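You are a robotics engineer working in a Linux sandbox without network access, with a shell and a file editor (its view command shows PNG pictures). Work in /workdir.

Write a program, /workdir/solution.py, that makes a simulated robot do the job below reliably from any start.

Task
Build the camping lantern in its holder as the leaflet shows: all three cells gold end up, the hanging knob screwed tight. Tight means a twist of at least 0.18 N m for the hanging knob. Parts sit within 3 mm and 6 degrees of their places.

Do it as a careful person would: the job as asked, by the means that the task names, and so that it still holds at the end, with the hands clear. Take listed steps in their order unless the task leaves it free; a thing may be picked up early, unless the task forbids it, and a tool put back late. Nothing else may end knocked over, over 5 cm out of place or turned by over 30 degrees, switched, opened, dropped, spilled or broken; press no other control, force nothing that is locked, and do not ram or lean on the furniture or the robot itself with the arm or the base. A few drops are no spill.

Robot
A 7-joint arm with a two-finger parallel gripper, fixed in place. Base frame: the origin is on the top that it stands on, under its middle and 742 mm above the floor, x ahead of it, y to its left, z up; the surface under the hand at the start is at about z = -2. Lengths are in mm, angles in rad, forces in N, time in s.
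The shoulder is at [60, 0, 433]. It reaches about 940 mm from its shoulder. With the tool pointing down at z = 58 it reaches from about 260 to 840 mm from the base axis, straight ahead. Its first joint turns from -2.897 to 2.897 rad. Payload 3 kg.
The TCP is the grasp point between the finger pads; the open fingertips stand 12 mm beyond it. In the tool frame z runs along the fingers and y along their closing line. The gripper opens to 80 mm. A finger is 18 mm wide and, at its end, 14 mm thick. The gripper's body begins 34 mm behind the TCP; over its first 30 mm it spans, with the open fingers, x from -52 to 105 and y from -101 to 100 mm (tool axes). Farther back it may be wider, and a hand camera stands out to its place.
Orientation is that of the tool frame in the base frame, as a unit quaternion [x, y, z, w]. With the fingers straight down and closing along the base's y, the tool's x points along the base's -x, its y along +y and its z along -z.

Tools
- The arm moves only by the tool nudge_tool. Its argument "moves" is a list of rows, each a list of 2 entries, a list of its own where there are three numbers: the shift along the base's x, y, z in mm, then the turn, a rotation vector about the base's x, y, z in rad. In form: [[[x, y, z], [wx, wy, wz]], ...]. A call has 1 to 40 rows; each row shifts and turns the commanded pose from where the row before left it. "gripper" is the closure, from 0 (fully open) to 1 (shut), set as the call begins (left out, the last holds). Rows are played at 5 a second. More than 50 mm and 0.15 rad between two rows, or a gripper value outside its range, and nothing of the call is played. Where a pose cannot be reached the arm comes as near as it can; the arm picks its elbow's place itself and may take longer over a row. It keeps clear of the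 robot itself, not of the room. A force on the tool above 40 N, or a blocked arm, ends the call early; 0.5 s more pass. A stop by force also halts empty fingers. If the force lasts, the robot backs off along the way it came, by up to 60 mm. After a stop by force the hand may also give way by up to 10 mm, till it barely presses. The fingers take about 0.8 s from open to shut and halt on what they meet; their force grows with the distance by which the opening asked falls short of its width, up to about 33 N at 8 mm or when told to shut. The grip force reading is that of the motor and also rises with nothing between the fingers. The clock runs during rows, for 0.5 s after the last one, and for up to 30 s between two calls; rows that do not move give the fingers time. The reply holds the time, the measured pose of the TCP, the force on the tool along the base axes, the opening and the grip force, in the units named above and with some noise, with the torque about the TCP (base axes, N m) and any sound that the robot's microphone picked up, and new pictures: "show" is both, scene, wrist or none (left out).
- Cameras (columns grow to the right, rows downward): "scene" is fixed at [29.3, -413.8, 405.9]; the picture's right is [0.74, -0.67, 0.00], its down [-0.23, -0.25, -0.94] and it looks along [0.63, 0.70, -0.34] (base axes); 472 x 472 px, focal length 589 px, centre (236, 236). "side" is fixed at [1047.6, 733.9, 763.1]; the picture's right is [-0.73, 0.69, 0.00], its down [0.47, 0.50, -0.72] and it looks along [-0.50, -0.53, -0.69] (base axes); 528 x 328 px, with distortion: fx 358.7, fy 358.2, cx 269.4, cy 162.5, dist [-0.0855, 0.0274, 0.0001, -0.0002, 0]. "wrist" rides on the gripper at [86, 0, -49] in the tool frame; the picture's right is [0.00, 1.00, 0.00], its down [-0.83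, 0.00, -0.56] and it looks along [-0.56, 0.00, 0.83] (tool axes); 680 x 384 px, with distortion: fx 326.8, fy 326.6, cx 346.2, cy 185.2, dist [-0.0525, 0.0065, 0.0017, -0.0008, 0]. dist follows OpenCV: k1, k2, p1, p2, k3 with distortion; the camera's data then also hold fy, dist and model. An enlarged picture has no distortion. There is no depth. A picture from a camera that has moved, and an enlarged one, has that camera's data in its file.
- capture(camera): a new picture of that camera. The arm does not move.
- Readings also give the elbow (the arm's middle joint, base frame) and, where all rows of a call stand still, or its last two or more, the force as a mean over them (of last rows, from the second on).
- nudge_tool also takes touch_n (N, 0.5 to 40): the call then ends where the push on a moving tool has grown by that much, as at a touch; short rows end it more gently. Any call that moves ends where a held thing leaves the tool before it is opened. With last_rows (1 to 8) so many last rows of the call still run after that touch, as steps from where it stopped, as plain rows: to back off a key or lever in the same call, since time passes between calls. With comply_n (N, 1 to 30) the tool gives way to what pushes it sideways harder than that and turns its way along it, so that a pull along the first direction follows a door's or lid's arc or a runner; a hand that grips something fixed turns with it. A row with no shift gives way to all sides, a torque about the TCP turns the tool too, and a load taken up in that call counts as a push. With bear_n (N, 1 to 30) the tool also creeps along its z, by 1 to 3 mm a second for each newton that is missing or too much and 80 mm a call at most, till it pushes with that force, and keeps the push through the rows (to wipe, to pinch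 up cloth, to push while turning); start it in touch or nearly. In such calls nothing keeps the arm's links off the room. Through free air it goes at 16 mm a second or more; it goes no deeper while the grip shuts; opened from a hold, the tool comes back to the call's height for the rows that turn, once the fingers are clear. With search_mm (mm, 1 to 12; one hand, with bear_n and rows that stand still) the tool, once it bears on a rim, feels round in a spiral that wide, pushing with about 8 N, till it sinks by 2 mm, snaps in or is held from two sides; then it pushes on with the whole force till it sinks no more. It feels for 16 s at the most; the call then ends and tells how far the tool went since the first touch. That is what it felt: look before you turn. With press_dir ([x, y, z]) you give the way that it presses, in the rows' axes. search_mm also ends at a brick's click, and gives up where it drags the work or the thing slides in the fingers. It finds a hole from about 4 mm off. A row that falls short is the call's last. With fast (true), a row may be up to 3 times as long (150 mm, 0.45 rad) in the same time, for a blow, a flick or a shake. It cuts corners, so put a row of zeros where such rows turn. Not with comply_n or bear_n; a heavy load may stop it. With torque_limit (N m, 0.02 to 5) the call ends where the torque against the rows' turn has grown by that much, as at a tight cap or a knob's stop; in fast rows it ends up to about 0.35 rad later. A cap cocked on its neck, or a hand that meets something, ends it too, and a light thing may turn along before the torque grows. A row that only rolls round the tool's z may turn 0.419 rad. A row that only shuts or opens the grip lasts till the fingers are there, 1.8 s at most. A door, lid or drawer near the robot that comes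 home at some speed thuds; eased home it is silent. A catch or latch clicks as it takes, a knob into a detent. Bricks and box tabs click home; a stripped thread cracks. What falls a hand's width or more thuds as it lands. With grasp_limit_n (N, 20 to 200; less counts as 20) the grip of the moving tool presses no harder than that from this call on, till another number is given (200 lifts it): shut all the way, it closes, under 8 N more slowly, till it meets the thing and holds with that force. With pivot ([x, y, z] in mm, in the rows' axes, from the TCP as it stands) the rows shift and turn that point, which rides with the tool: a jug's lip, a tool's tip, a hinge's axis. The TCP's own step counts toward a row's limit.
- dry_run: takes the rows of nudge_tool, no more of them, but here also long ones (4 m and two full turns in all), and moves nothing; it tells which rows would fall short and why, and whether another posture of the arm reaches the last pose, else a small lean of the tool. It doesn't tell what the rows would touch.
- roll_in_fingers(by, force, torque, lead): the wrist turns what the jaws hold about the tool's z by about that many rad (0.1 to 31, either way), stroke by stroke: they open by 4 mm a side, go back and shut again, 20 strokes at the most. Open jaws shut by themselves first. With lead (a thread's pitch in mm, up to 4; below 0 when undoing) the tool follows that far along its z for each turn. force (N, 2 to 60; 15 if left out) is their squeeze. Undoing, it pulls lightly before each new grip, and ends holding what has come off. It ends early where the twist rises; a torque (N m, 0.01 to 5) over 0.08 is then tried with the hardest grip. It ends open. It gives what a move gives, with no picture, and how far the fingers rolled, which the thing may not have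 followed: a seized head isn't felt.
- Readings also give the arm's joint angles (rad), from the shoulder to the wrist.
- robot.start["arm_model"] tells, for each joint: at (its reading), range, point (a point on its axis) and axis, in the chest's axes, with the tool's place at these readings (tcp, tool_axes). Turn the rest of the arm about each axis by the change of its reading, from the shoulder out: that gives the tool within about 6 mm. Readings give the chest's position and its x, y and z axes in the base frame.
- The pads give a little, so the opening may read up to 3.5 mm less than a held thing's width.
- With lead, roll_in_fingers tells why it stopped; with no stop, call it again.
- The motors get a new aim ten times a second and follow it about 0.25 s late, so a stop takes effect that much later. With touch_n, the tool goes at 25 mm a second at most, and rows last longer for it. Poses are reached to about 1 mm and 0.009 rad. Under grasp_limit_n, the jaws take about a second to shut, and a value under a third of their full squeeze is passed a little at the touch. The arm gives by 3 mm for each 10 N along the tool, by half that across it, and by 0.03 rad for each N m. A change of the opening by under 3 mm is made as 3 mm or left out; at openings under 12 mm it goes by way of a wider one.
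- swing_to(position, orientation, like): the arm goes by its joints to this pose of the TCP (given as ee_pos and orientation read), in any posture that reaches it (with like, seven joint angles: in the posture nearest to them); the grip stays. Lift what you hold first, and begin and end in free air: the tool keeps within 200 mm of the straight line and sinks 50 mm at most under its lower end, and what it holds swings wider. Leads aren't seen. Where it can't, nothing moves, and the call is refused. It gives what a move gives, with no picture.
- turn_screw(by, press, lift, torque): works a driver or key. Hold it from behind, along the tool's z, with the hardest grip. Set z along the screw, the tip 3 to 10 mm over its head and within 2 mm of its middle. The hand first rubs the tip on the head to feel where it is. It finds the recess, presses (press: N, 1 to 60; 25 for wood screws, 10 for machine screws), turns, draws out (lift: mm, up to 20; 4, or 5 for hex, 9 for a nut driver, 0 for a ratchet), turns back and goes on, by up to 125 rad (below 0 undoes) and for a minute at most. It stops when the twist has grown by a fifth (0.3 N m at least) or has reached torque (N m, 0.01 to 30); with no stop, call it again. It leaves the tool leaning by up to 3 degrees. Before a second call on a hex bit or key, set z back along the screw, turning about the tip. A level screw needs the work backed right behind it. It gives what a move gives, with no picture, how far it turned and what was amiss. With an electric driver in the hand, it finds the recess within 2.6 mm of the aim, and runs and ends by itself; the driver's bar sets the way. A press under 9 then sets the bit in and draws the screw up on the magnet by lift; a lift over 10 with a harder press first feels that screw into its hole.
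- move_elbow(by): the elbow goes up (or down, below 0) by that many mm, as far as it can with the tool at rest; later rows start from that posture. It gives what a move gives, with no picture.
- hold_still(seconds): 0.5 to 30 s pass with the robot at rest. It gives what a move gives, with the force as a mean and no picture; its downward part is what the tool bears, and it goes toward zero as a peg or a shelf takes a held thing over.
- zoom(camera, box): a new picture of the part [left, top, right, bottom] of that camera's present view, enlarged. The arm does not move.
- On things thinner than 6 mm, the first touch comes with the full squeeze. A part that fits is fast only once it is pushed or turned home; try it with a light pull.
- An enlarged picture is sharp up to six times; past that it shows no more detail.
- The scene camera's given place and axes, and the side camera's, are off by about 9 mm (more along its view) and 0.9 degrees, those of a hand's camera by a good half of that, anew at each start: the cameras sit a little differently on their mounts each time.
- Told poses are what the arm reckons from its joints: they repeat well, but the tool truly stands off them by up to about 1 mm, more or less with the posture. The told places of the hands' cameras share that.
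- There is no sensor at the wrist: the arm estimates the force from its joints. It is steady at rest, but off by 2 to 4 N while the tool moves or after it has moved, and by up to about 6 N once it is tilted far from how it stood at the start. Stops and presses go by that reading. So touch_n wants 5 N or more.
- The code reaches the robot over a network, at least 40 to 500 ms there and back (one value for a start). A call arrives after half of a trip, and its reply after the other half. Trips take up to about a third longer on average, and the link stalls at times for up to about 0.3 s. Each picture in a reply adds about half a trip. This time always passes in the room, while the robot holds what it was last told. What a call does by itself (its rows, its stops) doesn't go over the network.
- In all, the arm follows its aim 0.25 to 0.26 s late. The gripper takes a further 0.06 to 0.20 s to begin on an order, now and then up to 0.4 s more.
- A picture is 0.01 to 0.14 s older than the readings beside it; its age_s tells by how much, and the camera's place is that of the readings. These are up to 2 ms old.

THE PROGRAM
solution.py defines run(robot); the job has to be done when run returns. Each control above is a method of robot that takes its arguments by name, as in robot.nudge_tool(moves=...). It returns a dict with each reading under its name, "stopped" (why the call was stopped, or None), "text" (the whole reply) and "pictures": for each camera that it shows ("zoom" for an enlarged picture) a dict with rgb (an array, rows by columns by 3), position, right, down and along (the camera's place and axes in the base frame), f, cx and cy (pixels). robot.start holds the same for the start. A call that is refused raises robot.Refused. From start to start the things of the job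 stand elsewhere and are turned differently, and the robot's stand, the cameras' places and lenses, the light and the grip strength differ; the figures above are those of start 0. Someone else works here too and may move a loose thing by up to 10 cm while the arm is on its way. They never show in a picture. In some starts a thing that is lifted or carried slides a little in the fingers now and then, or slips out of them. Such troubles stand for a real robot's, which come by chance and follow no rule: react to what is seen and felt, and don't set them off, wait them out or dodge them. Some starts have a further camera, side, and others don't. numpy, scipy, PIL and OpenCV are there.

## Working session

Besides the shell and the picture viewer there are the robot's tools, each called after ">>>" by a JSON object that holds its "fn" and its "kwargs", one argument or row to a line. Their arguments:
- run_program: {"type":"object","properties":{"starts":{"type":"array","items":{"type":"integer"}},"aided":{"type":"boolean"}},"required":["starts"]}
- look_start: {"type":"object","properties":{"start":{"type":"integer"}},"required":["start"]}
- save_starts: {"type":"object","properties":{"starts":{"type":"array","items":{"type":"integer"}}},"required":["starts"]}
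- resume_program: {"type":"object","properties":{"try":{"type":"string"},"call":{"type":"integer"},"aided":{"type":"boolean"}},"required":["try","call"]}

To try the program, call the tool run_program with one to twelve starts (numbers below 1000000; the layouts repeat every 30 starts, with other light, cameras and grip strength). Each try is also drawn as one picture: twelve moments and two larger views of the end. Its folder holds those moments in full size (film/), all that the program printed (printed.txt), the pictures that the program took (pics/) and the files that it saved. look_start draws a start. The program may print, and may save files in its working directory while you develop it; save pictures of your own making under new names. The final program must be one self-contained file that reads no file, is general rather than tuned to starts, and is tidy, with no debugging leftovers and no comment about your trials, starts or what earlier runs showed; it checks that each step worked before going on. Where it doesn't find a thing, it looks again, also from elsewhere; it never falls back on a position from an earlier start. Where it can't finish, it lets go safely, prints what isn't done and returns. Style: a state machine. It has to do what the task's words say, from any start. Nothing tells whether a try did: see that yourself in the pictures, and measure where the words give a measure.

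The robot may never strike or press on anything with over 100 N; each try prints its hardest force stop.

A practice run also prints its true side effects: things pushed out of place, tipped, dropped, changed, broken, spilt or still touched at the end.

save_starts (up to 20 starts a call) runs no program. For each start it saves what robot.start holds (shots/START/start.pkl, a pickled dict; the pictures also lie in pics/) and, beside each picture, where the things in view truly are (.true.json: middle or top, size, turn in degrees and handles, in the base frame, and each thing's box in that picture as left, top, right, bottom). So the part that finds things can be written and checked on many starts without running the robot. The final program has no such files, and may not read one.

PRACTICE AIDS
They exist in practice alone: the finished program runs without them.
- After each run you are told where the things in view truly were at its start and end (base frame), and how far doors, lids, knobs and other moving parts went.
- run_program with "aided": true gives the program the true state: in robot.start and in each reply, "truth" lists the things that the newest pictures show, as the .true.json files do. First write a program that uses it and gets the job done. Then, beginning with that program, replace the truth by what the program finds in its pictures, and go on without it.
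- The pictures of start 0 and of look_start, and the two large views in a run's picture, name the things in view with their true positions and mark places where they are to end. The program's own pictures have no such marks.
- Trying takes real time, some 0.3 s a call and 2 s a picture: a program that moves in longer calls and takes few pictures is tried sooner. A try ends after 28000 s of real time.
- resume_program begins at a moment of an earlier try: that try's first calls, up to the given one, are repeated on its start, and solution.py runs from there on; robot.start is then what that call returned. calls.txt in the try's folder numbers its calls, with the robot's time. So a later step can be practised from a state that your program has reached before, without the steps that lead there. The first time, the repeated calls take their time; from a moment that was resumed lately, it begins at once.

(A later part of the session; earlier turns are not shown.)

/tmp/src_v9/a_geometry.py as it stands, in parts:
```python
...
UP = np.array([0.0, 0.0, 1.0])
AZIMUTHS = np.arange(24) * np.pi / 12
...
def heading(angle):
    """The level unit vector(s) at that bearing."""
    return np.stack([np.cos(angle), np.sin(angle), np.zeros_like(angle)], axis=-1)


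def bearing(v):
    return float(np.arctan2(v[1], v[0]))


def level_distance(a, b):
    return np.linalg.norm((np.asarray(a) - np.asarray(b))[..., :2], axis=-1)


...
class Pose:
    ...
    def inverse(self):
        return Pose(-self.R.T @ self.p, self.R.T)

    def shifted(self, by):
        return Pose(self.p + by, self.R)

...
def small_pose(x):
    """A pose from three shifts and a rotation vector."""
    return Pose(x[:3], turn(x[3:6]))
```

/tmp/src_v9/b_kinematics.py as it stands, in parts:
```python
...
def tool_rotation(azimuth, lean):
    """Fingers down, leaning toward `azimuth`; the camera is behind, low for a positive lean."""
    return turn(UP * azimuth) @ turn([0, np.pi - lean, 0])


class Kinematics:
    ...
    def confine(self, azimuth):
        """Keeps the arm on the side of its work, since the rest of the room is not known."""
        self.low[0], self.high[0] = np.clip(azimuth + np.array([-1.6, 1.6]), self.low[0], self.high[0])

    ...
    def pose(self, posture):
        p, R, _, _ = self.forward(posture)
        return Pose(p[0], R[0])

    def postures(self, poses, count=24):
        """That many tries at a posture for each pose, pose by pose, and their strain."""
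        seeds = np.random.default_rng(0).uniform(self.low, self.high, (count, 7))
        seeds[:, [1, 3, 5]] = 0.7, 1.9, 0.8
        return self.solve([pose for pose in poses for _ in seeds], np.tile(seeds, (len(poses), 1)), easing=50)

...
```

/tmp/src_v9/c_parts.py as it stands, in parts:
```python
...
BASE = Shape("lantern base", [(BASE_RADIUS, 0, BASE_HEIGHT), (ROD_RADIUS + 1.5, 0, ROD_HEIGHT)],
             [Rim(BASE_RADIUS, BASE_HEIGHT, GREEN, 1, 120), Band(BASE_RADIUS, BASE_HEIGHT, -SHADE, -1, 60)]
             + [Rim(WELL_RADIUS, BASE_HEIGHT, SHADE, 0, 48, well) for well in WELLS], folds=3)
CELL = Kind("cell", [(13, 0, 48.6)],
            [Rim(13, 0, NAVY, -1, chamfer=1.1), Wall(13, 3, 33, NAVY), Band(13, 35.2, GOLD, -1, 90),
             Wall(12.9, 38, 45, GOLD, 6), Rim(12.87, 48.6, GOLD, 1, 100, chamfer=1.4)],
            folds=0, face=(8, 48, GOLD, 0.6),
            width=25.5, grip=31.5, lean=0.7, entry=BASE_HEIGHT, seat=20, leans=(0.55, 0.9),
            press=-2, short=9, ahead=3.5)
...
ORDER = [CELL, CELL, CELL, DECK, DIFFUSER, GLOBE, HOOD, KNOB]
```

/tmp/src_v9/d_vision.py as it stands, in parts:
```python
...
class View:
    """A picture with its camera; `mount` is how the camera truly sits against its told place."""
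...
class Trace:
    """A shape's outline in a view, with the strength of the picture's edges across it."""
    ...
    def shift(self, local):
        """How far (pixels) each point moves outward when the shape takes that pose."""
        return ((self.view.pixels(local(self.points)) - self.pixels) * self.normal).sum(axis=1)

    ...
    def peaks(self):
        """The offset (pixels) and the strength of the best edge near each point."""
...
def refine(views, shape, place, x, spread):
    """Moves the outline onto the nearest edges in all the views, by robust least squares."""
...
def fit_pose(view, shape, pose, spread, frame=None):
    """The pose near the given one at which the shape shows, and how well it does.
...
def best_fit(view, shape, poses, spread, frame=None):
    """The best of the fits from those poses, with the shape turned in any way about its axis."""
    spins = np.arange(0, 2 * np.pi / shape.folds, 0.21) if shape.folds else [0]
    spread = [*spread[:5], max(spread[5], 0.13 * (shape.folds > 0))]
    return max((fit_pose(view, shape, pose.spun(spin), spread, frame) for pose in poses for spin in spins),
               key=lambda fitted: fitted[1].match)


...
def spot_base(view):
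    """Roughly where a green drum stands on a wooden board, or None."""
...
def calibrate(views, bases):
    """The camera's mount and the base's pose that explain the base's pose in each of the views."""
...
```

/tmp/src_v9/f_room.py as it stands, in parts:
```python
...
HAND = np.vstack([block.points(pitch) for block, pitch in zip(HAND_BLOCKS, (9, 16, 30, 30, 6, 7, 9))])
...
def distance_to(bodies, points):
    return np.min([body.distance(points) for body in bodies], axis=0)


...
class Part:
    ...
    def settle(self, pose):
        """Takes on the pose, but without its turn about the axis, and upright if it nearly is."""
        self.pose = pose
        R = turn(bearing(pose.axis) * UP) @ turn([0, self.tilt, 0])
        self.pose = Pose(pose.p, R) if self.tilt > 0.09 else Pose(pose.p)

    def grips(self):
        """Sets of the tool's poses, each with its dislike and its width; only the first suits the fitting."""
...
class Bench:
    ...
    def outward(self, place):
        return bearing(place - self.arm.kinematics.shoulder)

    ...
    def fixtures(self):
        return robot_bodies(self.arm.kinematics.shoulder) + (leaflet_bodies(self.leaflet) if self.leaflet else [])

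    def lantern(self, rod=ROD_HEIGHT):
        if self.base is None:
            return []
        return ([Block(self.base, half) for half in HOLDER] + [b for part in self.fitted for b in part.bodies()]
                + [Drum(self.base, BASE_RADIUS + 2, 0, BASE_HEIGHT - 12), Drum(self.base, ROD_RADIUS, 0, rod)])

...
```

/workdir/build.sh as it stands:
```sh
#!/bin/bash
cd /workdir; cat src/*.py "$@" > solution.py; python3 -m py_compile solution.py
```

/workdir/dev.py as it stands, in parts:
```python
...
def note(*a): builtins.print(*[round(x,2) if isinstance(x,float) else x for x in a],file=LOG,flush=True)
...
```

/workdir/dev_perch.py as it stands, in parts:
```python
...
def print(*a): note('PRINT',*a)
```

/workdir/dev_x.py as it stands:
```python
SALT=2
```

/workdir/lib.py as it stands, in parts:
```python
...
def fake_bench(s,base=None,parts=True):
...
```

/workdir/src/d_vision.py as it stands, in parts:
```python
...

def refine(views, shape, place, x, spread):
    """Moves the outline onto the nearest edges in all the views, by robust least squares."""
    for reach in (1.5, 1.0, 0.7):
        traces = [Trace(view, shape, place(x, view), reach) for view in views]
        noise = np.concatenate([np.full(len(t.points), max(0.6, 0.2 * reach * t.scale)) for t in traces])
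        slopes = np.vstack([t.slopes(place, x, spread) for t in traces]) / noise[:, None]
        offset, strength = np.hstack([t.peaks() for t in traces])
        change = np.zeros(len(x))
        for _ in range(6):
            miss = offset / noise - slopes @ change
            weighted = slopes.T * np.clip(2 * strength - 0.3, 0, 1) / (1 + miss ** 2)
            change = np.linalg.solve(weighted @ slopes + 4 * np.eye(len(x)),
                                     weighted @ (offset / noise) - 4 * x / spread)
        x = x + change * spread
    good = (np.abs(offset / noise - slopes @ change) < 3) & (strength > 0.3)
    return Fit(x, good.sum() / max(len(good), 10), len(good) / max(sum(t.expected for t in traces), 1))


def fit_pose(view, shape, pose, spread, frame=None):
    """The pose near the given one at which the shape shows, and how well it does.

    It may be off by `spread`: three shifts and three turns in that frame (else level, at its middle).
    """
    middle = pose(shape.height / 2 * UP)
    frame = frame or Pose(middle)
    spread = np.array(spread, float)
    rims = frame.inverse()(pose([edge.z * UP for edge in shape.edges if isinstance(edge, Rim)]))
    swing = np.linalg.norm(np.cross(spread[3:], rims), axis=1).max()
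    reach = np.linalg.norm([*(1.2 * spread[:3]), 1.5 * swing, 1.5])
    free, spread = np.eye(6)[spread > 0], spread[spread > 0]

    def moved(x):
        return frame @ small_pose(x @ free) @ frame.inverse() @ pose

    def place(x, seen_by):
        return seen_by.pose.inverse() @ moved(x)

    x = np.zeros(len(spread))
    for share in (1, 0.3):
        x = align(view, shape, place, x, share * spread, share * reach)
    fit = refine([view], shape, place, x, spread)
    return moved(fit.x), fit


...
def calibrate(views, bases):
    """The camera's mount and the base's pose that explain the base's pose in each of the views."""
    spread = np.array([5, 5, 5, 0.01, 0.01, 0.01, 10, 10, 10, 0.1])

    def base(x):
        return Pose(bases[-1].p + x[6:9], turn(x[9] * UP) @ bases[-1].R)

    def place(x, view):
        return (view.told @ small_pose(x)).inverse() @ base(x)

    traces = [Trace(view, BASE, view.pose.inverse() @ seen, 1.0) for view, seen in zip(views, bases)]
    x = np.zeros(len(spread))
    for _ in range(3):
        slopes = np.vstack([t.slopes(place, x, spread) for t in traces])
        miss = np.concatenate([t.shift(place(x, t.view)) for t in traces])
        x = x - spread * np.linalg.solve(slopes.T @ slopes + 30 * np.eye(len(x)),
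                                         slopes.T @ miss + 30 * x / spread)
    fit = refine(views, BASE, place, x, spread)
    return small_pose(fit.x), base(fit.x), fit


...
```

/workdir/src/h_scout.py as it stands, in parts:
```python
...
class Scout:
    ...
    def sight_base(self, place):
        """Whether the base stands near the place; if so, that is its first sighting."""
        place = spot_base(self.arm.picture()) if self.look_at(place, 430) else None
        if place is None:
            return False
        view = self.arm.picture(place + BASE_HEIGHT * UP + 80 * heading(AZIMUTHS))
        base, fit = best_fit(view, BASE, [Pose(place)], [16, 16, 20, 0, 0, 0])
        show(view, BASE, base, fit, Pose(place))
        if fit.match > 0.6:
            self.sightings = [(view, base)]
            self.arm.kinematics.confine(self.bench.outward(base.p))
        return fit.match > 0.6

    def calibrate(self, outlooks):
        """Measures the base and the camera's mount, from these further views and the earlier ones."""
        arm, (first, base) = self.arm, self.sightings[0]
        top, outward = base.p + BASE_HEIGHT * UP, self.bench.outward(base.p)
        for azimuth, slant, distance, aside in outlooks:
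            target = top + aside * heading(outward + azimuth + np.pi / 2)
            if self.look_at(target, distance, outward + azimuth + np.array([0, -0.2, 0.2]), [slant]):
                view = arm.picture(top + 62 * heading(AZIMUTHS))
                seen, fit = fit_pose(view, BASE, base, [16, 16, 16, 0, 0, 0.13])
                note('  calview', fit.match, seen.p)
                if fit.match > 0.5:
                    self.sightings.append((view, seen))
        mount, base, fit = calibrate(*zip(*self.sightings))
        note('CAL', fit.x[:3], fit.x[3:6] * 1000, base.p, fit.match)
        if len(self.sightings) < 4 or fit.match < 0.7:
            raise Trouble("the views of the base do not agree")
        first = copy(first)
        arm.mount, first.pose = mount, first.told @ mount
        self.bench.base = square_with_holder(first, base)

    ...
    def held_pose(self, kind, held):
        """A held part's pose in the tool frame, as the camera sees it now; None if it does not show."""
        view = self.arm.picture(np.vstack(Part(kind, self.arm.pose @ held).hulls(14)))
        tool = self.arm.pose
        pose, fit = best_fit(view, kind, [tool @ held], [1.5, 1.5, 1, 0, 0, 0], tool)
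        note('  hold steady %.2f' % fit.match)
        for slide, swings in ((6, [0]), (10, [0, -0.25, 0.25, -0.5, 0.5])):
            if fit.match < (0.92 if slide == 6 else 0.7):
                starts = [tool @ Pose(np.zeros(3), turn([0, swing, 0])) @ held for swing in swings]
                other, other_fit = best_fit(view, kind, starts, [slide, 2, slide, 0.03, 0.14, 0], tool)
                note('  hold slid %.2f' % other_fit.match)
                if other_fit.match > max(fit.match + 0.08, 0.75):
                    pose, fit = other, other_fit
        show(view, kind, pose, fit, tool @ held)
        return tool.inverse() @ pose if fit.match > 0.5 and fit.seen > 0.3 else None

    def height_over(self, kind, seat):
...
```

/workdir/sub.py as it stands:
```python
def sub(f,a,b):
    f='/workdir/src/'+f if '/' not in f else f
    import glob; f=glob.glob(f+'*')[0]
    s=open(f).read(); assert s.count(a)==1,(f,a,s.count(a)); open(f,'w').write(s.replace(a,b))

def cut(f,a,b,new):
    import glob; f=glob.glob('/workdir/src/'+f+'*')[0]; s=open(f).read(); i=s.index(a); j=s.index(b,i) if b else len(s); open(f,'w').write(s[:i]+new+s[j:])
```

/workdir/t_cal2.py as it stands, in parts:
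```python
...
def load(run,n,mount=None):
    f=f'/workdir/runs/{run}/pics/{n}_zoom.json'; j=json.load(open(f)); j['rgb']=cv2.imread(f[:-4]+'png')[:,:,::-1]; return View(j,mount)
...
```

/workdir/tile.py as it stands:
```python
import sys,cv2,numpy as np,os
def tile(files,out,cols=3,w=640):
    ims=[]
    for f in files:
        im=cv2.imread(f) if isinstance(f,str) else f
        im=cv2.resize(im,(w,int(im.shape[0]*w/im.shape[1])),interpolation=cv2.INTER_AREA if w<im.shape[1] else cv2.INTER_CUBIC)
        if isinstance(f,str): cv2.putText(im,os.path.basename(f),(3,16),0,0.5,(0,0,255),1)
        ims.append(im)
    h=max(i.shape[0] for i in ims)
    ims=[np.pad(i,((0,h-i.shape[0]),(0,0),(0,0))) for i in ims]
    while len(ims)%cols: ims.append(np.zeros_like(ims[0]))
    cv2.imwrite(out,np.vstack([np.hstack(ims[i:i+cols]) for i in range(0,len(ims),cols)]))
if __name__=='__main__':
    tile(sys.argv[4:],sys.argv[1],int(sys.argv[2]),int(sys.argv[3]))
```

```bash
cd /workdir; cat > t_cal5.py <<'E'
from lib import *
from multiprocessing import Pool
def one(a):
    run,seed=a; r=np.random.default_rng(seed); V=[]; E=small_pose(r.normal(0,1,6)*[3,3,6,.006,.006,.006]*2.2)
    for f in sorted(glob.glob(f'{run}/pics/*_zoom.json'))[:7]:
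        j=json.load(open(f)); j['rgb']=cv2.imread(f[:-4]+'png')[:,:,::-1]; v=View(j,E); v.told=v.pose; V.append(v)
    place=spot_base(V[0]); out=[]
    if place is None: return [-1]*3
    for mode in range(3):
        s1,s2=[([16,16,20],[16]*3),([20,20,32],[24]*3),([16,16,20],[16]*3)][mode]
        base,fit=best_fit(V[1],BASE,[Pose(place+d*UP) for d in ([0] if mode<2 else [-20,0,20])],s1+[0,0,0]); n=0
        if fit.match>.6:
            n=1
            for v in V[2:]:
                starts=[base] if mode<2 else [base.shifted(d) for d in [0*UP,*20*heading(AZIMUTHS[::4])]]
                n+=max(fit_pose(v,BASE,b,s2+[0,0,.13])[1].match for b in starts)>.8
        out.append(n)
    return out
if __name__=='__main__':
    R=[r for p in ('037','038','045') for r in glob.glob(f'runs/{p}_*') if os.path.exists(r+'/pics/010_zoom.json') or len(glob.glob(r+'/pics/*'))>30]
    O=np.array(Pool(os.cpu_count()).map(one,[(r,k*100+i) for i,r in enumerate(R) for k in range(2)]))
    for c in O.T: print(np.bincount(c+1,minlength=8))
E
time python3 t_cal5.py; cat runs/045_start129/printed.txt
```

```text
[ 0  0  0  0  3 17  4 46]
[ 0  0  0  0  0 11  4 55]
[ 0  0  0  0  0  0  5 65]
grip: the cell is no longer where it was
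The lantern is built.
real	2m24.376s
user	4m35.856s
sys	0m2.357s
```

```bash
cd /workdir; python3 - <<'E'
from sub import *
sub('d_','''    """The camera's mount and the base's pose that explain the base's pose in each of the views."""''','''    """The camera's mount and the base's pose that explain its pose in each view; and the worst view's miss (mm)."""''')
sub('d_','''    fit = refine(views, BASE, place, x, spread)
    return small_pose(fit.x), base(fit.x), fit
''','''    return small_pose(x), base(x), max(np.abs(t.shift(place(x, t.view))).mean() / t.scale for t in traces)
''')
sub('h_','''        mount, base, fit = calibrate(*zip(*self.sightings))
        note('CAL', fit.x[:3], fit.x[3:6] * 1000, base.p, fit.match)
        if len(self.sightings) < 4 or fit.match < 0.7:''','''        mount, base, miss = calibrate(*zip(*self.sightings))
        note('CAL', mount.p, base.p, miss)
        if len(self.sightings) < 4 or miss > 1.8:''')
sub('h_','[16, 16, 20, 0, 0, 0]','[20, 20, 32, 0, 0, 0]')
sub('h_','''[16, 16, 16, 0, 0, 0.13])
                note('  calview', fit.match, seen.p)
                if fit.match > 0.5:''','''[24, 24, 24, 0, 0, 0.13])
                note('  calview', fit.match, seen.p)
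                if fit.match > 0.7:''')
sub('d_','''def refine(views, shape, place, x, spread):
    """Moves the outline onto the nearest edges in all the views, by robust least squares."""
    for reach in (1.5, 1.0, 0.7):
        traces = [Trace(view, shape, place(x, view), reach) for view in views]
        noise = np.concatenate([np.full(len(t.points), max(0.6, 0.2 * reach * t.scale)) for t in traces])
        slopes = np.vstack([t.slopes(place, x, spread) for t in traces]) / noise[:, None]
        offset, strength = np.hstack([t.peaks() for t in traces])
''','''def refine(view, shape, place, x, spread):
    """Moves the outline onto the nearest edges, by robust least squares."""
    for reach in (1.5, 1.0, 0.7):
        trace = Trace(view, shape, place(x, view), reach)
        noise = max(0.6, 0.2 * reach * trace.scale)
        slopes = trace.slopes(place, x, spread) / noise
        offset, strength = trace.peaks()
''')
sub('d_','max(sum(t.expected for t in traces), 1))','max(trace.expected, 1))')
sub('d_','refine([view], shape','refine(view, shape')
E
grep -h calview runs/0[34]*/log.txt | awk '{print $2}' | sort -n | head -12 | tr '\n' ' '; : > dev_x.py; ./build.sh dev.py dev_x.py
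```

```text
0.9 0.9 0.9 0.9 0.9 0.9 0.91 0.91 0.91 0.92 0.92 0.92 
```

>>> {"fn": "run_program", "kwargs": {
  "starts": [128,129,94],
  "aided": true
}}

```text
start 128: the program ran to its end; ended at 784 s after 332 calls; force stops 0; side effects: none; picture: runs/046_start128/film.png
truly, at the start (base frame, mm): large cell middle [251.0, 625.0, 23.0], turned 18.0 degrees; large cell middle [512.0, 550.0, 23.0], turned 131.0 degrees; large cell middle [470.0, 403.0, 23.0], turned -174.0 degrees; lamp deck middle [305.0, 742.0, 44.0], turned 150.0 degrees; diffuser tube middle [195.0, 611.0, 32.0], turned -144.0 degrees; lantern globe middle [354.0, 318.0, 33.0], turned -154.0 degrees; lantern hood middle [209.0, 372.0, 8.0], turned -66.0 degrees; hanging knob middle [173.0, 538.0, 15.0], turned -70.0 degrees; lantern leaflet middle [614.0, 280.0, 131.0], turned -152.0 degrees; lantern base middle [328.0, 463.0, 92.0], turned -142.0 degrees
truly, at the end (base frame, mm): large cell middle [349.0, 466.0, 43.0], turned 43.0 degrees; large cell middle [321.0, 444.0, 43.0], turned 65.0 degrees; large cell middle [316.0, 479.0, 43.0], turned -135.0 degrees; lamp deck middle [329.0, 464.0, 98.0], turned 140.0 degrees; diffuser tube middle [328.0, 464.0, 108.0], turned -145.0 degrees; lantern globe middle [329.0, 464.0, 109.0], turned -137.0 degrees; lantern hood middle [329.0, 463.0, 154.0], turned -73.0 degrees; hanging knob middle [328.0, 463.0, 181.0], turned -120.0 degrees; lantern base middle [328.0, 463.0, 92.0], turned -141.0 degrees
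The lantern is built.

start 129: the program ran to its end; ended at 414 s after 260 calls; force stops 0; side effects: none; picture: runs/046_start129/film.png
truly, at the start (base frame, mm): large cell middle [80.0, 612.0, 19.0], turned 117.0 degrees; large cell middle [134.0, 807.0, 19.0], turned -54.0 degrees; large cell middle [124.0, 655.0, 19.0], turned 108.0 degrees; lamp deck middle [194.0, 727.0, 40.0], turned 12.0 degrees; diffuser tube middle [326.0, 446.0, 28.0], turned -133.0 degrees; lantern globe middle [115.0, 351.0, 29.0], turned -163.0 degrees; lantern hood middle [243.0, 321.0, 4.0], turned 74.0 degrees; hanging knob middle [49.0, 555.0, 11.0], turned 163.0 degrees; lantern base middle [192.0, 536.0, 88.0], turned -85.0 degrees; lantern leaflet middle [514.0, 531.0, 127.0], turned -85.0 degrees
truly, at the end (base frame, mm): large cell middle [171.0, 535.0, 39.0], turned -174.0 degrees; large cell middle [278.0, 857.0, 7.0], turned 3.0 degrees; large cell middle [204.0, 519.0, 39.0], turned -21.0 degrees; lamp deck middle [195.0, 725.0, 40.0], turned 13.0 degrees; diffuser tube middle [326.0, 446.0, 28.0], turned -133.0 degrees; lantern globe middle [115.0, 351.0, 29.0], turned -163.0 degrees; lantern hood middle [243.0, 321.0, 4.0], turned 74.0 degrees; hanging knob middle [49.0, 555.0, 11.0], turned 163.0 degrees; lantern base middle [192.0, 536.0, 88.0], turned -84.0 degrees
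grip: the way up ended early (stopped in row 7: the held thing left the tool; the commanded pose is now the measured one)
inspect: the hand cannot get at the cell
inspect: the hand cannot get at the cell
inspect: the hand cannot get at the cell
inspect: the hand cannot get at the cell
Not done: cell, lamp deck, diffuser tube, globe, hood, hanging knob

start 94: the program ran to its end; ended at 875 s after 447 calls; force stops 0; side effects: none; picture: runs/046_start94/film.png
truly, at the start (base frame, mm): large cell middle [496.0, 345.0, 23.0], turned 111.0 degrees; large cell middle [569.0, 406.0, 23.0], turned 80.0 degrees; large cell middle [723.0, 287.0, 23.0], turned -159.0 degrees; lamp deck middle [769.0, 389.0, 43.0], turned -64.0 degrees; diffuser tube middle [799.0, 202.0, 31.0], turned -12.0 degrees; lantern globe middle [482.0, 77.0, 33.0], turned 100.0 degrees; lantern hood middle [358.0, -78.0, 8.0], turned -44.0 degrees; hanging knob middle [433.0, 222.0, 15.0], turned 97.0 degrees; lantern base middle [583.0, 182.0, 91.0], turned -137.0 degrees; lantern leaflet middle [822.0, -20.0, 131.0], turned -133.0 degrees
truly, at the end (base frame, mm): large cell middle [577.0, 163.0, 43.0], turned 8.0 degrees; large cell middle [569.0, 198.0, 43.0], turned -163.0 degrees; large cell middle [603.0, 188.0, 43.0], turned -69.0 degrees; lamp deck middle [583.0, 183.0, 97.0], turned -62.0 degrees; diffuser tube middle [583.0, 183.0, 107.0], turned -1.0 degrees; lantern globe middle [584.0, 183.0, 109.0], turned 116.0 degrees; lantern hood middle [583.0, 182.0, 154.0], turned -24.0 degrees; hanging knob middle [583.0, 183.0, 181.0], turned 40.0 degrees; lantern base middle [583.0, 183.0, 91.0], turned -137.0 degrees; lantern leaflet middle [822.0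, -20.0, 131.0], turned -133.0 degrees
grip: the cell is no longer where it was
grip: the way up ended early (stopped in row 4: the held thing left the tool; the commanded pose is now the measured one)
grip: the way up ended early (stopped in row 5: the held thing left the tool; the commanded pose is now the measured one)
carry: a swing ended early (the held thing left the tool; the commanded pose is now the measured one)
grip: the way up ended early (stopped in row 5: the held thing left the tool; the commanded pose is now the measured one)
The lantern is built.
```

```bash
cd /workdir; grep -E "FOUND|CAL|CHOOSE" runs/046_start129/log.txt | tail -5; grep -h CAL runs/046_start{128,94}/log.txt; grep -E "DOWN|SEARCH" runs/046_start128/log.txt | tr '\n' ';'; cat src/b_kinematics.py; cat > t_far.py <<'E'
from lib import *
D=pickle.load(open('runs/046_start129/data.pkl','rb')); B=fake_bench(129,Pose(*D['base']),False); K=B.arm.kinematics; K.confine(B.outward(B.base.p))
S=D['shown'][-1]; P=Part(CELL,None); P.settle(Pose(*S['pose'])); print(P.middle,bearing(P.pose.axis),B.outward(P.middle),K.shoulder,np.linalg.norm(P.middle-K.shoulder))
B.loose.append(P)
for az in (0,.4,.8,np.pi):
  for lean in (0,.3,.5,.7,.9,1.1):
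    lean*=1 if az<2 else -1
    R=tool_rotation(B.outward(P.middle)+az,lean); ok=[d for d in range(760,1000,10) if K.postures([Pose([*(K.shoulder+d*heading(B.outward(P.middle)))[:2],B.table+16],R)])[1].min()<np.inf]
    print(az,lean,max(ok,default=0),end=' | ')
  print()
print(level_distance(P.middle,K.shoulder))
for poses,dis,w in P.grips():
    bod=B.lantern()+B.fixtures(); r1=np.array([distance_to(bod,q(HAND)).min() for q in poses]); c=np.array([K.postures([q])[1].min() for q in poses]); print(w,len(poses),(c<np.inf).sum(),r1[c<np.inf][:5])
E
python3 t_far.py
```

```text
CHOOSE cell [(inf, 0)] 1.98 0
FOUND cell [277.99 882.61   8.11] 1.57
CHOOSE cell [(inf, 0)] 1.98 0
FOUND cell [278.13 882.68   8.11] 1.57
CHOOSE cell [(inf, 0)] 1.98 0
CAL [ 0.29  2.72 20.14] [327.91 462.19  -1.35] 0.44
CAL [-3.67  0.95 18.08] [327.57 462.29   0.71] 0.95
CAL [ 2.48 -4.    9.71] [582.69 183.35  -0.89] 0.46
CAL [ 5.01 -4.42  9.43] [582.76 184.01  -0.01] 0.7
  DOWN cell [-0.03  0.06 32.13];  DOWN cell [ 0.27 -0.14 30.13];  SEARCH cell [ 1.53 -1.46 -1.03];  DOWN cell [-0.    0.52 32.04];  DOWN cell [-0.17  0.68 31.93];  SEARCH cell [-2.41  1.94 -0.57];  DOWN cell [ 1.44  0.49 31.88];  DOWN cell [ 1.31  0.58 31.88];  SEARCH cell [ 0.5   3.29 -1.29];  DOWN lamp deck [0.13 1.52 0.2 ];  DOWN diffuser tube [-0.45  1.24 67.14];  DOWN diffuser tube [-0.25  0.34 -0.06];  DOWN globe [0.53 0.91 5.12];  DOWN globe [0.23 0.21 5.02];  SEARCH globe [-3.28  0.14 -0.14];  DOWN hood [ 0.27 -0.59 26.84];  DOWN hood [ 0.13 -1.12 -0.45];  DOWN hanging knob [0.36 0.31 9.49];  DOWN hanging knob [0.56 0.51 9.49];  SEARCH hanging knob [-2.88 -2.13  6.08];# ---------------------------------------------------------------- kinematics

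LEAST_REACH = 285.0     # from the shoulder to the wrist, with the elbow well short of its end


def tool_rotation(azimuth, lean):
    """Fingers down, leaning toward `azimuth`; the camera is behind, low for a positive lean."""
    return turn(UP * azimuth) @ turn([0, np.pi - lean, 0])


class Kinematics:
    """Forward and inverse kinematics from the arm's own model, for many postures at once."""

    def __init__(self, start):
        model = start["arm_model"]
        chest = Pose(start["chest position"], np.array(start["chest axes"]).T)
        self.zero = np.array(model["at"])
        margin = np.array([0.05, 0.05, 0.05, 0.09, 0.08, 0.05, 0.15])
        self.low, self.high = np.array(model["range"]).T + [margin, -margin]
        self.high[0] = 2.05                         # beyond it, the elbow meets the robot's mast
        self.low[2], self.high[2] = -1.6, 1.6       # the elbow stays up
        self.points = chest(model["point"])
        self.axes = unit(np.array(model["axis"]) @ chest.R.T)
        self.tool = chest @ Pose(model["tcp"], np.array(model["tool_axes"]).T)
        self.shoulder = self.points[0]

    def confine(self, azimuth):
        """Keeps the arm on the side of its work, since the rest of the room is not known."""
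        self.low[0], self.high[0] = np.clip(azimuth + np.array([-1.6, 1.6]), self.low[0], self.high[0])

    def forward(self, q):
        """The tool's place and axes, and each joint's place and axis, for each row of q."""
        q = np.atleast_2d(q)
        R, shift = np.tile(np.eye(3), (len(q), 1, 1)), np.zeros((len(q), 3))
        points, axes = [], []
        for point, axis, angle in zip(self.points, self.axes, (q - self.zero).T):
            points.append(R @ point + shift)
            axes.append(R @ axis)
            R = R @ turn(angle[:, None] * axis)
            shift = points[-1] - R @ point
        return R @ self.tool.p + shift, R @ self.tool.R, np.stack(points, 1), np.stack(axes, 1)

    def solve(self, poses, near, easing=0, facing_counts=True):
        """Postures for the poses, from `near` on, and their strain (infinite where there is none).

        For `easing` steps the elbow gives way toward less strain.
        """
        p, R = np.array([pose.p for pose in poses]), np.array([pose.R for pose in poses])
        q = np.clip(np.atleast_2d(near), self.low, self.high)
        for step in range(easing + 20):
            at, facing, points, axes = self.forward(q)
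            twist = Rotation.from_matrix(R @ facing.transpose(0, 2, 1)).as_rotvec()
            error = np.hstack([(p - at) / 300, facing_counts * twist])
            Jt = np.concatenate([np.cross(axes, at[:, None] - points) / 300, facing_counts * axes], axis=2)
            ease = np.clip(-0.15 * self.strain(q)[1], -0.1, 0.1) * (step < easing)
            change = np.zeros_like(q)
            for _ in range(2):      # the second time without the joints that have come to an end
                Jt = Jt * ~((q <= self.low) & (change < 0) | (q >= self.high) & (change > 0))[..., None]
                J = Jt.transpose(0, 2, 1)
                rest = error[..., None] - J @ ease[..., None]
                change = ease + (Jt @ np.linalg.solve(J @ Jt + 1e-3 * np.eye(6), rest))[..., 0]
            change /= np.maximum(1, np.abs(change).max(axis=1, keepdims=True) / 0.3)
            q = np.clip(q + change, self.low, self.high)
        return q, np.where(np.linalg.norm(error, axis=1) < 0.002, self.strain(q)[0], np.inf)

    def raised(self, posture, points, floor):
        """A posture near the given one that has these points of the tool no lower than the floor."""
        pose = self.pose(posture)
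        lift = floor - pose(points)[:, 2].min()
        if lift < 10:
            return posture
        wrist = self.forward(posture)[2][0, 5] - self.shoulder + lift * UP
        cramped = np.sqrt(max(LEAST_REACH ** 2 - wrist[2] ** 2, 0)) - np.hypot(*wrist[:2])
        pose = pose.shifted(lift * UP + max(cramped, 0) * heading(bearing(wrist)))
        q, strain = self.solve([pose], posture)
        if strain[0] == np.inf or np.abs(q - posture).max() > 0.9:
            q, _ = self.solve([pose], posture, facing_counts=False)
        return q[0]

    def pose(self, posture):
        p, R, _, _ = self.forward(posture)
        return Pose(p[0], R[0])

    def postures(self, poses, count=24):
        """That many tries at a posture for each pose, pose by pose, and their strain."""
        seeds = np.random.default_rng(0).uniform(self.low, self.high, (count, 7))
        seeds[:, [1, 3, 5]] = 0.7, 1.9, 0.8
        return self.solve([pose for pose in poses for _ in seeds], np.tile(seeds, (len(poses), 1)), easing=50)

    def strain(self, q):
        """How awkward postures are, and the slope of that: a swung elbow, joints near their ends."""
        weight = np.array([0, 0, 1.0, 0, 0.15, 0, 0])
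        low = self.low + [0.4, 0.4, 0.4, 0.8, 0.35, 0.6, 0.4]
        high = self.high - [0.2, 0.3, 0.4, 0.25, 0.35, 0.4, 0.4]
        beyond = q - np.clip(q, low, high)
        return (weight * q ** 2 + 5 * beyond ** 2).sum(axis=1), 2 * (weight * q + 5 * beyond)


[279.38 858.41   8.11] -1.519409141548912 1.3204187261684053 [ 59.9    0.21 433.1 ] 982.4974094018085
0 0 770 | 0 0.3 820 | 0 0.5 830 | 0 0.7 840 | 0 0.9 820 | 0 1.1 0 | 
0.4 0 770 | 0.4 0.3 810 | 0.4 0.5 830 | 0.4 0.7 840 | 0.4 0.9 830 | 0.4 1.1 830 | 
0.8 0 770 | 0.8 0.3 800 | 0.8 0.5 810 | 0.8 0.7 820 | 0.8 0.9 820 | 0.8 1.1 820 | 
3.141592653589793 0 770 | 3.141592653589793 -0.3 820 | 3.141592653589793 -0.5 830 | 3.141592653589793 -0.7 840 | 3.141592653589793 -0.9 820 | 3.141592653589793 -1.1 0 | 
885.8246549938899
25.5 48 0 []
25.5 72 0 []
25.5 60 0 []
48.6 20 0 []
```

```bash
cd /workdir; cat > t_side.py <<'E'
from lib import *
rows=[]
for run in sorted(glob.glob('runs/03[2467]_*')+glob.glob('runs/046_*')+glob.glob('runs/02[347]_*')):
    if not os.path.exists(run+'/data.pkl'): continue
    D=pickle.load(open(run+'/data.pkl','rb')); S={s['n']:s for s in D['shown']}; last=None; first=True; ys=[]; hits=0; n=0; se=[]
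    for l in open(run+'/log.txt'):
        if l.startswith('  see'): last=S.get(int(l.split()[1]))
        if l.startswith('STATE insert'): first=True
        if l.startswith(('  DOWN','  SEARCH')) and last:
            T=Pose(*last['tool']); h=T.inverse()@Pose(*last['pose']); v=np.array(l[l.index('[')+1:l.index(']')].split(),float); kind=[k for k in ORDER if k.name==last['name']][0]
            if first: ys.append(h(kind.height/2*UP)[1]); hits+=v[2]>kind.short; n+=1; first=False
            if 'SEARCH' in l: se.append(round(v@T.R[:,1],1))
    if n>5: rows.append((abs(np.mean(ys)),run[5:],np.mean(ys),np.std(ys),hits,n,se))
rows.sort(reverse=True)
for r in rows[:12]: print('%s y%.2f sd%.2f caught %d/%d'%r[1:6],r[6])
for lo,hi in((0,.3),(.3,.6),(.6,1),(1,9)):
    q=[r for r in rows if lo<=r[0]<hi]; print(lo,hi,len(q),sum(r[4] for r in q)/max(sum(r[5] for r in q),1))
E
python3 t_side.py
```

```text
046_start128 y-2.99 sd0.53 caught 7/8 [-1.8, -2.0, -3.2, -0.7, -2.8]
036_start94 y1.96 sd0.24 caught 3/8 [0.1, 1.0, 2.1]
046_start94 y1.60 sd0.19 caught 2/8 [1.4]
037_start102 y1.27 sd0.14 caught 3/8 [1.1, -0.0, 1.6]
023_start35 y-0.97 sd0.09 caught 2/8 [-1.0, -0.4]
023_start31 y-0.91 sd0.09 caught 3/8 [-0.6, -1.2, 0.3]
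032_start62 y-0.73 sd0.13 caught 4/8 [-1.2, 0.6, 0.3, -1.6]
023_start32 y-0.72 sd0.12 caught 2/8 [-1.3, 0.2]
032_start69 y-0.67 sd0.05 caught 1/8 [0.1]
037_start103 y0.65 sd0.11 caught 3/8 [0.7, -0.3]
023_start34 y0.57 sd0.08 caught 1/8 [1.5]
036_start88 y-0.54 sd0.12 caught 1/8 [-1.8]
0 0.3 32 0.1556420233463035
0.3 0.6 20 0.1875
0.6 1 6 0.3125
1 9 4 0.46875
```

```bash
cd /workdir; python3 - <<'E'
from sub import *
sub('h_','[tool @ held], [1.5, 1.5, 1, 0, 0, 0], tool)','[tool @ held], [1.5, 3, 1, 0, 0, 0], tool)')
sub('h_','[slide, 2, slide, 0.03, 0.14, 0]','[slide, 3, slide, 0.03, 0.14, 0]')
sub('h_','''        return tool.inverse() @ pose if fit.match > 0.5 and fit.seen > 0.3 else None
''','''        seen = tool.inverse() @ pose
        seen = seen.shifted(Part(kind, seen).middle * [0, -1, 0])       # the pads hold it midway between them
        return seen if fit.match > 0.5 and fit.seen > 0.3 else None
''')
E
./build.sh dev.py dev_x.py
```

```text
(no output)
```

>>> {"fn": "run_program", "kwargs": {
  "starts": [128,102,62,129],
  "aided": true
}}

```text
start 128: the program ran to its end; ended at 797 s after 353 calls; force stops 0; side effects: none; picture: runs/047_start128/film.png
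truly, at the start (base frame, mm): large cell middle [251.0, 625.0, 23.0], turned 18.0 degrees; large cell middle [512.0, 550.0, 23.0], turned 131.0 degrees; large cell middle [470.0, 403.0, 23.0], turned -174.0 degrees; lamp deck middle [305.0, 742.0, 44.0], turned 150.0 degrees; diffuser tube middle [195.0, 611.0, 32.0], turned -144.0 degrees; lantern globe middle [354.0, 318.0, 33.0], turned -154.0 degrees; lantern hood middle [209.0, 372.0, 8.0], turned -66.0 degrees; hanging knob middle [173.0, 538.0, 15.0], turned -70.0 degrees; lantern leaflet middle [614.0, 280.0, 131.0], turned -152.0 degrees; lantern base middle [328.0, 463.0, 92.0], turned -142.0 degrees
truly, at the end (base frame, mm): large cell middle [348.0, 465.0, 43.0], turned 42.0 degrees; large cell middle [315.0, 479.0, 43.0], turned -25.0 degrees; large cell middle [321.0, 443.0, 43.0], turned 19.0 degrees; lamp deck middle [328.0, 463.0, 98.0], turned 136.0 degrees; diffuser tube middle [329.0, 462.0, 108.0], turned -159.0 degrees; lantern globe middle [329.0, 463.0, 109.0], turned -139.0 degrees; lantern hood middle [328.0, 463.0, 154.0], turned -79.0 degrees; hanging knob middle [328.0, 463.0, 181.0], turned -120.0 degrees; lantern base middle [328.0, 463.0, 92.0], turned -141.0 degrees
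grip: the cell is no longer where it was
The lantern is built.

start 102: the program ran to its end; ended at 733 s after 341 calls; force stops 0; side effects: none; picture: runs/047_start102/film.png
truly, at the start (base frame, mm): large cell middle [442.0, 27.0, 19.0], turned -162.0 degrees; large cell middle [394.0, 274.0, 19.0], turned -31.0 degrees; large cell middle [417.0, 127.0, 19.0], turned -21.0 degrees; lamp deck middle [318.0, 274.0, 39.0], turned 91.0 degrees; diffuser tube middle [811.0, -69.0, 27.0], turned 112.0 degrees; lantern globe middle [684.0, 245.0, 29.0], turned -92.0 degrees; lantern hood middle [866.0, 141.0, 4.0], turned -34.0 degrees; hanging knob middle [815.0, 20.0, 11.0], turned -29.0 degrees; lantern base middle [570.0, 130.0, 87.0], turned -4.0 degrees
truly, at the end (base frame, mm): large cell middle [553.0, 142.0, 39.0], turned 32.0 degrees; large cell middle [569.0, 109.0, 39.0], turned -81.0 degrees; large cell middle [589.0, 140.0, 39.0], turned 77.0 degrees; lamp deck middle [570.0, 131.0, 93.0], turned 59.0 degrees; diffuser tube middle [570.0, 131.0, 103.0], turned 126.0 degrees; lantern globe middle [570.0, 130.0, 104.0], turned -108.0 degrees; lantern hood middle [570.0, 130.0, 149.0], turned 85.0 degrees; hanging knob middle [570.0, 130.0, 176.0], turned -54.0 degrees; lantern base middle [570.0, 130.0, 87.0], turned -5.0 degrees; lantern leaflet middle [666.0, 422.0, 126.0], turned -7.0 degrees
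The lantern is built.

start 62: the program ran to its end; ended at 710 s after 361 calls; force stops 0; side effects: none; picture: runs/047_start62/film.png
truly, at the start (base frame, mm): large cell middle [621.0, 344.0, 24.0], turned 60.0 degrees; large cell middle [767.0, 289.0, 24.0], turned 22.0 degrees; large cell middle [636.0, 286.0, 24.0], turned -148.0 degrees; lamp deck middle [703.0, 477.0, 45.0], turned 46.0 degrees; diffuser tube middle [583.0, 404.0, 33.0], turned -18.0 degrees; lantern globe middle [496.0, 150.0, 34.0], turned 127.0 degrees; lantern hood middle [310.0, 208.0, 9.0], turned 161.0 degrees; hanging knob middle [337.0, 382.0, 16.0], turned 170.0 degrees; lantern leaflet middle [584.0, -10.0, 132.0], turned -173.0 degrees; lantern base middle [461.0, 298.0, 93.0], turned -175.0 degrees
truly, at the end (base frame, mm): large cell middle [480.0, 288.0, 44.0], turned 51.0 degrees; large cell middle [444.0, 286.0, 44.0], turned -10.0 degrees; large cell middle [460.0, 318.0, 44.0], turned -11.0 degrees; lamp deck middle [461.0, 297.0, 99.0], turned 60.0 degrees; diffuser tube middle [461.0, 298.0, 109.0], turned -19.0 degrees; lantern globe middle [461.0, 297.0, 110.0], turned 140.0 degrees; lantern hood middle [461.0, 298.0, 155.0], turned 160.0 degrees; hanging knob middle [461.0, 298.0, 182.0], turned 123.0 degrees; lantern base middle [461.0, 298.0, 93.0], turned -176.0 degrees; lantern leaflet middle [584.0, -10.0, 132.0], turned -173.0 degrees
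grip: the cell is no longer where it was
The lantern is built.

start 129: the program ran to its end; ended at 755 s after 377 calls; force stops 0; side effects: none; picture: runs/047_start129/film.png
truly, at the start (base frame, mm): large cell middle [80.0, 612.0, 19.0], turned 117.0 degrees; large cell middle [134.0, 807.0, 19.0], turned -54.0 degrees; large cell middle [124.0, 655.0, 19.0], turned 108.0 degrees; lamp deck middle [194.0, 727.0, 40.0], turned 12.0 degrees; diffuser tube middle [326.0, 446.0, 28.0], turned -133.0 degrees; lantern globe middle [115.0, 351.0, 29.0], turned -163.0 degrees; lantern hood middle [243.0, 321.0, 4.0], turned 74.0 degrees; hanging knob middle [49.0, 555.0, 11.0], turned 163.0 degrees; lantern base middle [192.0, 536.0, 88.0], turned -85.0 degrees; lantern leaflet middle [514.0, 531.0, 127.0], turned -85.0 degrees
truly, at the end (base frame, mm): large cell middle [205.0, 519.0, 39.0], turned -13.0 degrees; large cell middle [171.0, 533.0, 39.0], turned -34.0 degrees; large cell middle [201.0, 556.0, 39.0], turned 160.0 degrees; lamp deck middle [193.0, 536.0, 94.0], turned 13.0 degrees; diffuser tube middle [192.0, 536.0, 104.0], turned -117.0 degrees; lantern globe middle [192.0, 536.0, 105.0], turned -162.0 degrees; lantern hood middle [192.0, 536.0, 150.0], turned 65.0 degrees; hanging knob middle [192.0, 536.0, 177.0], turned 106.0 degrees; lantern base middle [192.0, 536.0, 88.0], turned -83.0 degrees; lantern leaflet middle [514.0, 531.0, 127.0], turned -85.0 degrees
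carry: a swing ended early (the held thing left the tool; the commanded pose is now the measured one)
The lantern is built.
```

```bash
cd /workdir; sed "s#glob.glob('runs/03\[2467\]_\*')+glob.glob('runs/046_\*')+glob.glob('runs/02\[347\]_\*')#glob.glob('runs/047_*')#" t_side.py > /tmp/t_side2.py; PYTHONPATH=. python3 /tmp/t_side2.py | head -4; grep -h "hold steady" runs/047_start128/log.txt | awk '{print $3}' | sort -n | head -5 | tr '\n' ' '; grep -h VERIFY runs/047_*/log.txt | awk '{print $NF}' | sort -n | sed -n '1,3p;$p' | tr '\n' ' '; grep -h "VERIFY" runs/047_start128/log.txt | tr '\n' ';'; grep -E "DOWN|SEARCH" runs/047_start128/log.txt | tr '\n' ';'
```

```text
0.64 0.71 0.74 0.79 0.82 -2.31 -2.04 -1.85 5.3 VERIFY cell -1.85;VERIFY cell -2.04;VERIFY cell -2.31;VERIFY lamp deck -0.38;VERIFY diffuser tube -0.36;VERIFY globe -1.11;VERIFY hood -0.74;VERIFY hanging knob 4.93;VERIFY hanging knob -0.91;  DOWN cell [ 0.41  0.9  29.66];  DOWN cell [0.71 0.5  1.96];  DOWN cell [ 0.25  0.92 29.68];  DOWN cell [0.03 0.91 3.17];  DOWN cell [0.42 0.32 1.37];  DOWN lamp deck [ 0.42  0.66 -0.13];  DOWN diffuser tube [-0.32  0.22 -0.65];  DOWN globe [-0.4   0.15 -0.52];  DOWN hood [-0.49  0.45 -0.64];  DOWN hanging knob [0.23 0.4  9.09];  DOWN hanging knob [0.33 0.6  9.09];  SEARCH hanging knob [-2.47  0.84  4.88];Traceback (most recent call last):
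  File "/tmp/t_side2.py", line 1, in <module>
    from lib import *
  File "/workdir/lib.py", line 3, in <module>
    for f in sorted(glob.glob('/workdir/src/*.py')): exec(compile(open(f).read(),f,'exec'))
                                                     ~~~~^^^^^^^^^^^^^^^^^^^^^^^^^^^^^^^^^^
  File "/workdir/src/a_geometry.py", line 13, in <module>
    import cv2
ModuleNotFoundError: No module named 'cv2'
```

```bash
cd /workdir && ls && cat final.sh && grep -n "SEATED" src/*
```

```text
__pycache__
build.sh
cmp.py
dev.py
dev_drop.py
dev_drop2.py
dev_perch.py
dev_truth.py
dev_x.py
e1.py
e2.py
e3.py
final.sh
geo.py
geo2.py
lib.py
mont.py
old_job.py
pics
runs
shots
slips.sh
solution.py
src
start0
story.sh
sub.py
summ.py
t1.py
t2.py
t_base.py
t_cal.py
t_cal2.py
t_cal3.py
t_cal4.py
t_cal5.py
t_det.py
t_det2.py
t_dim.py
t_dim2.py
t_edges.py
t_fallen.py
t_far.py
t_ik.py
t_knob.py
t_land.py
t_land2.py
t_leaf.py
t_mast.py
t_perch.py
t_perch2.py
t_perch3.py
t_plan.py
t_plate.py
t_roll.py
t_route.py
t_sens.py
t_side.py
t_story.py
t_wall.py
tile.py
x0.py
x_survey.py
#!/bin/bash
cd /workdir; cat src/*.py | grep -vE '^\s*(note\(|show\(|if close: show\()' > solution.py; python3 -c "import solution" && wc -l solution.py
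src/i_job.py:6:SEATED = 2.5            # how far over its seat a part may show and count as home
src/i_job.py:250:        if height is None or height < -SEATED:
src/i_job.py:253:        if kind is KNOB and not (self.tight and height < SEATED):
src/i_job.py:255:        if height > SEATED:
```

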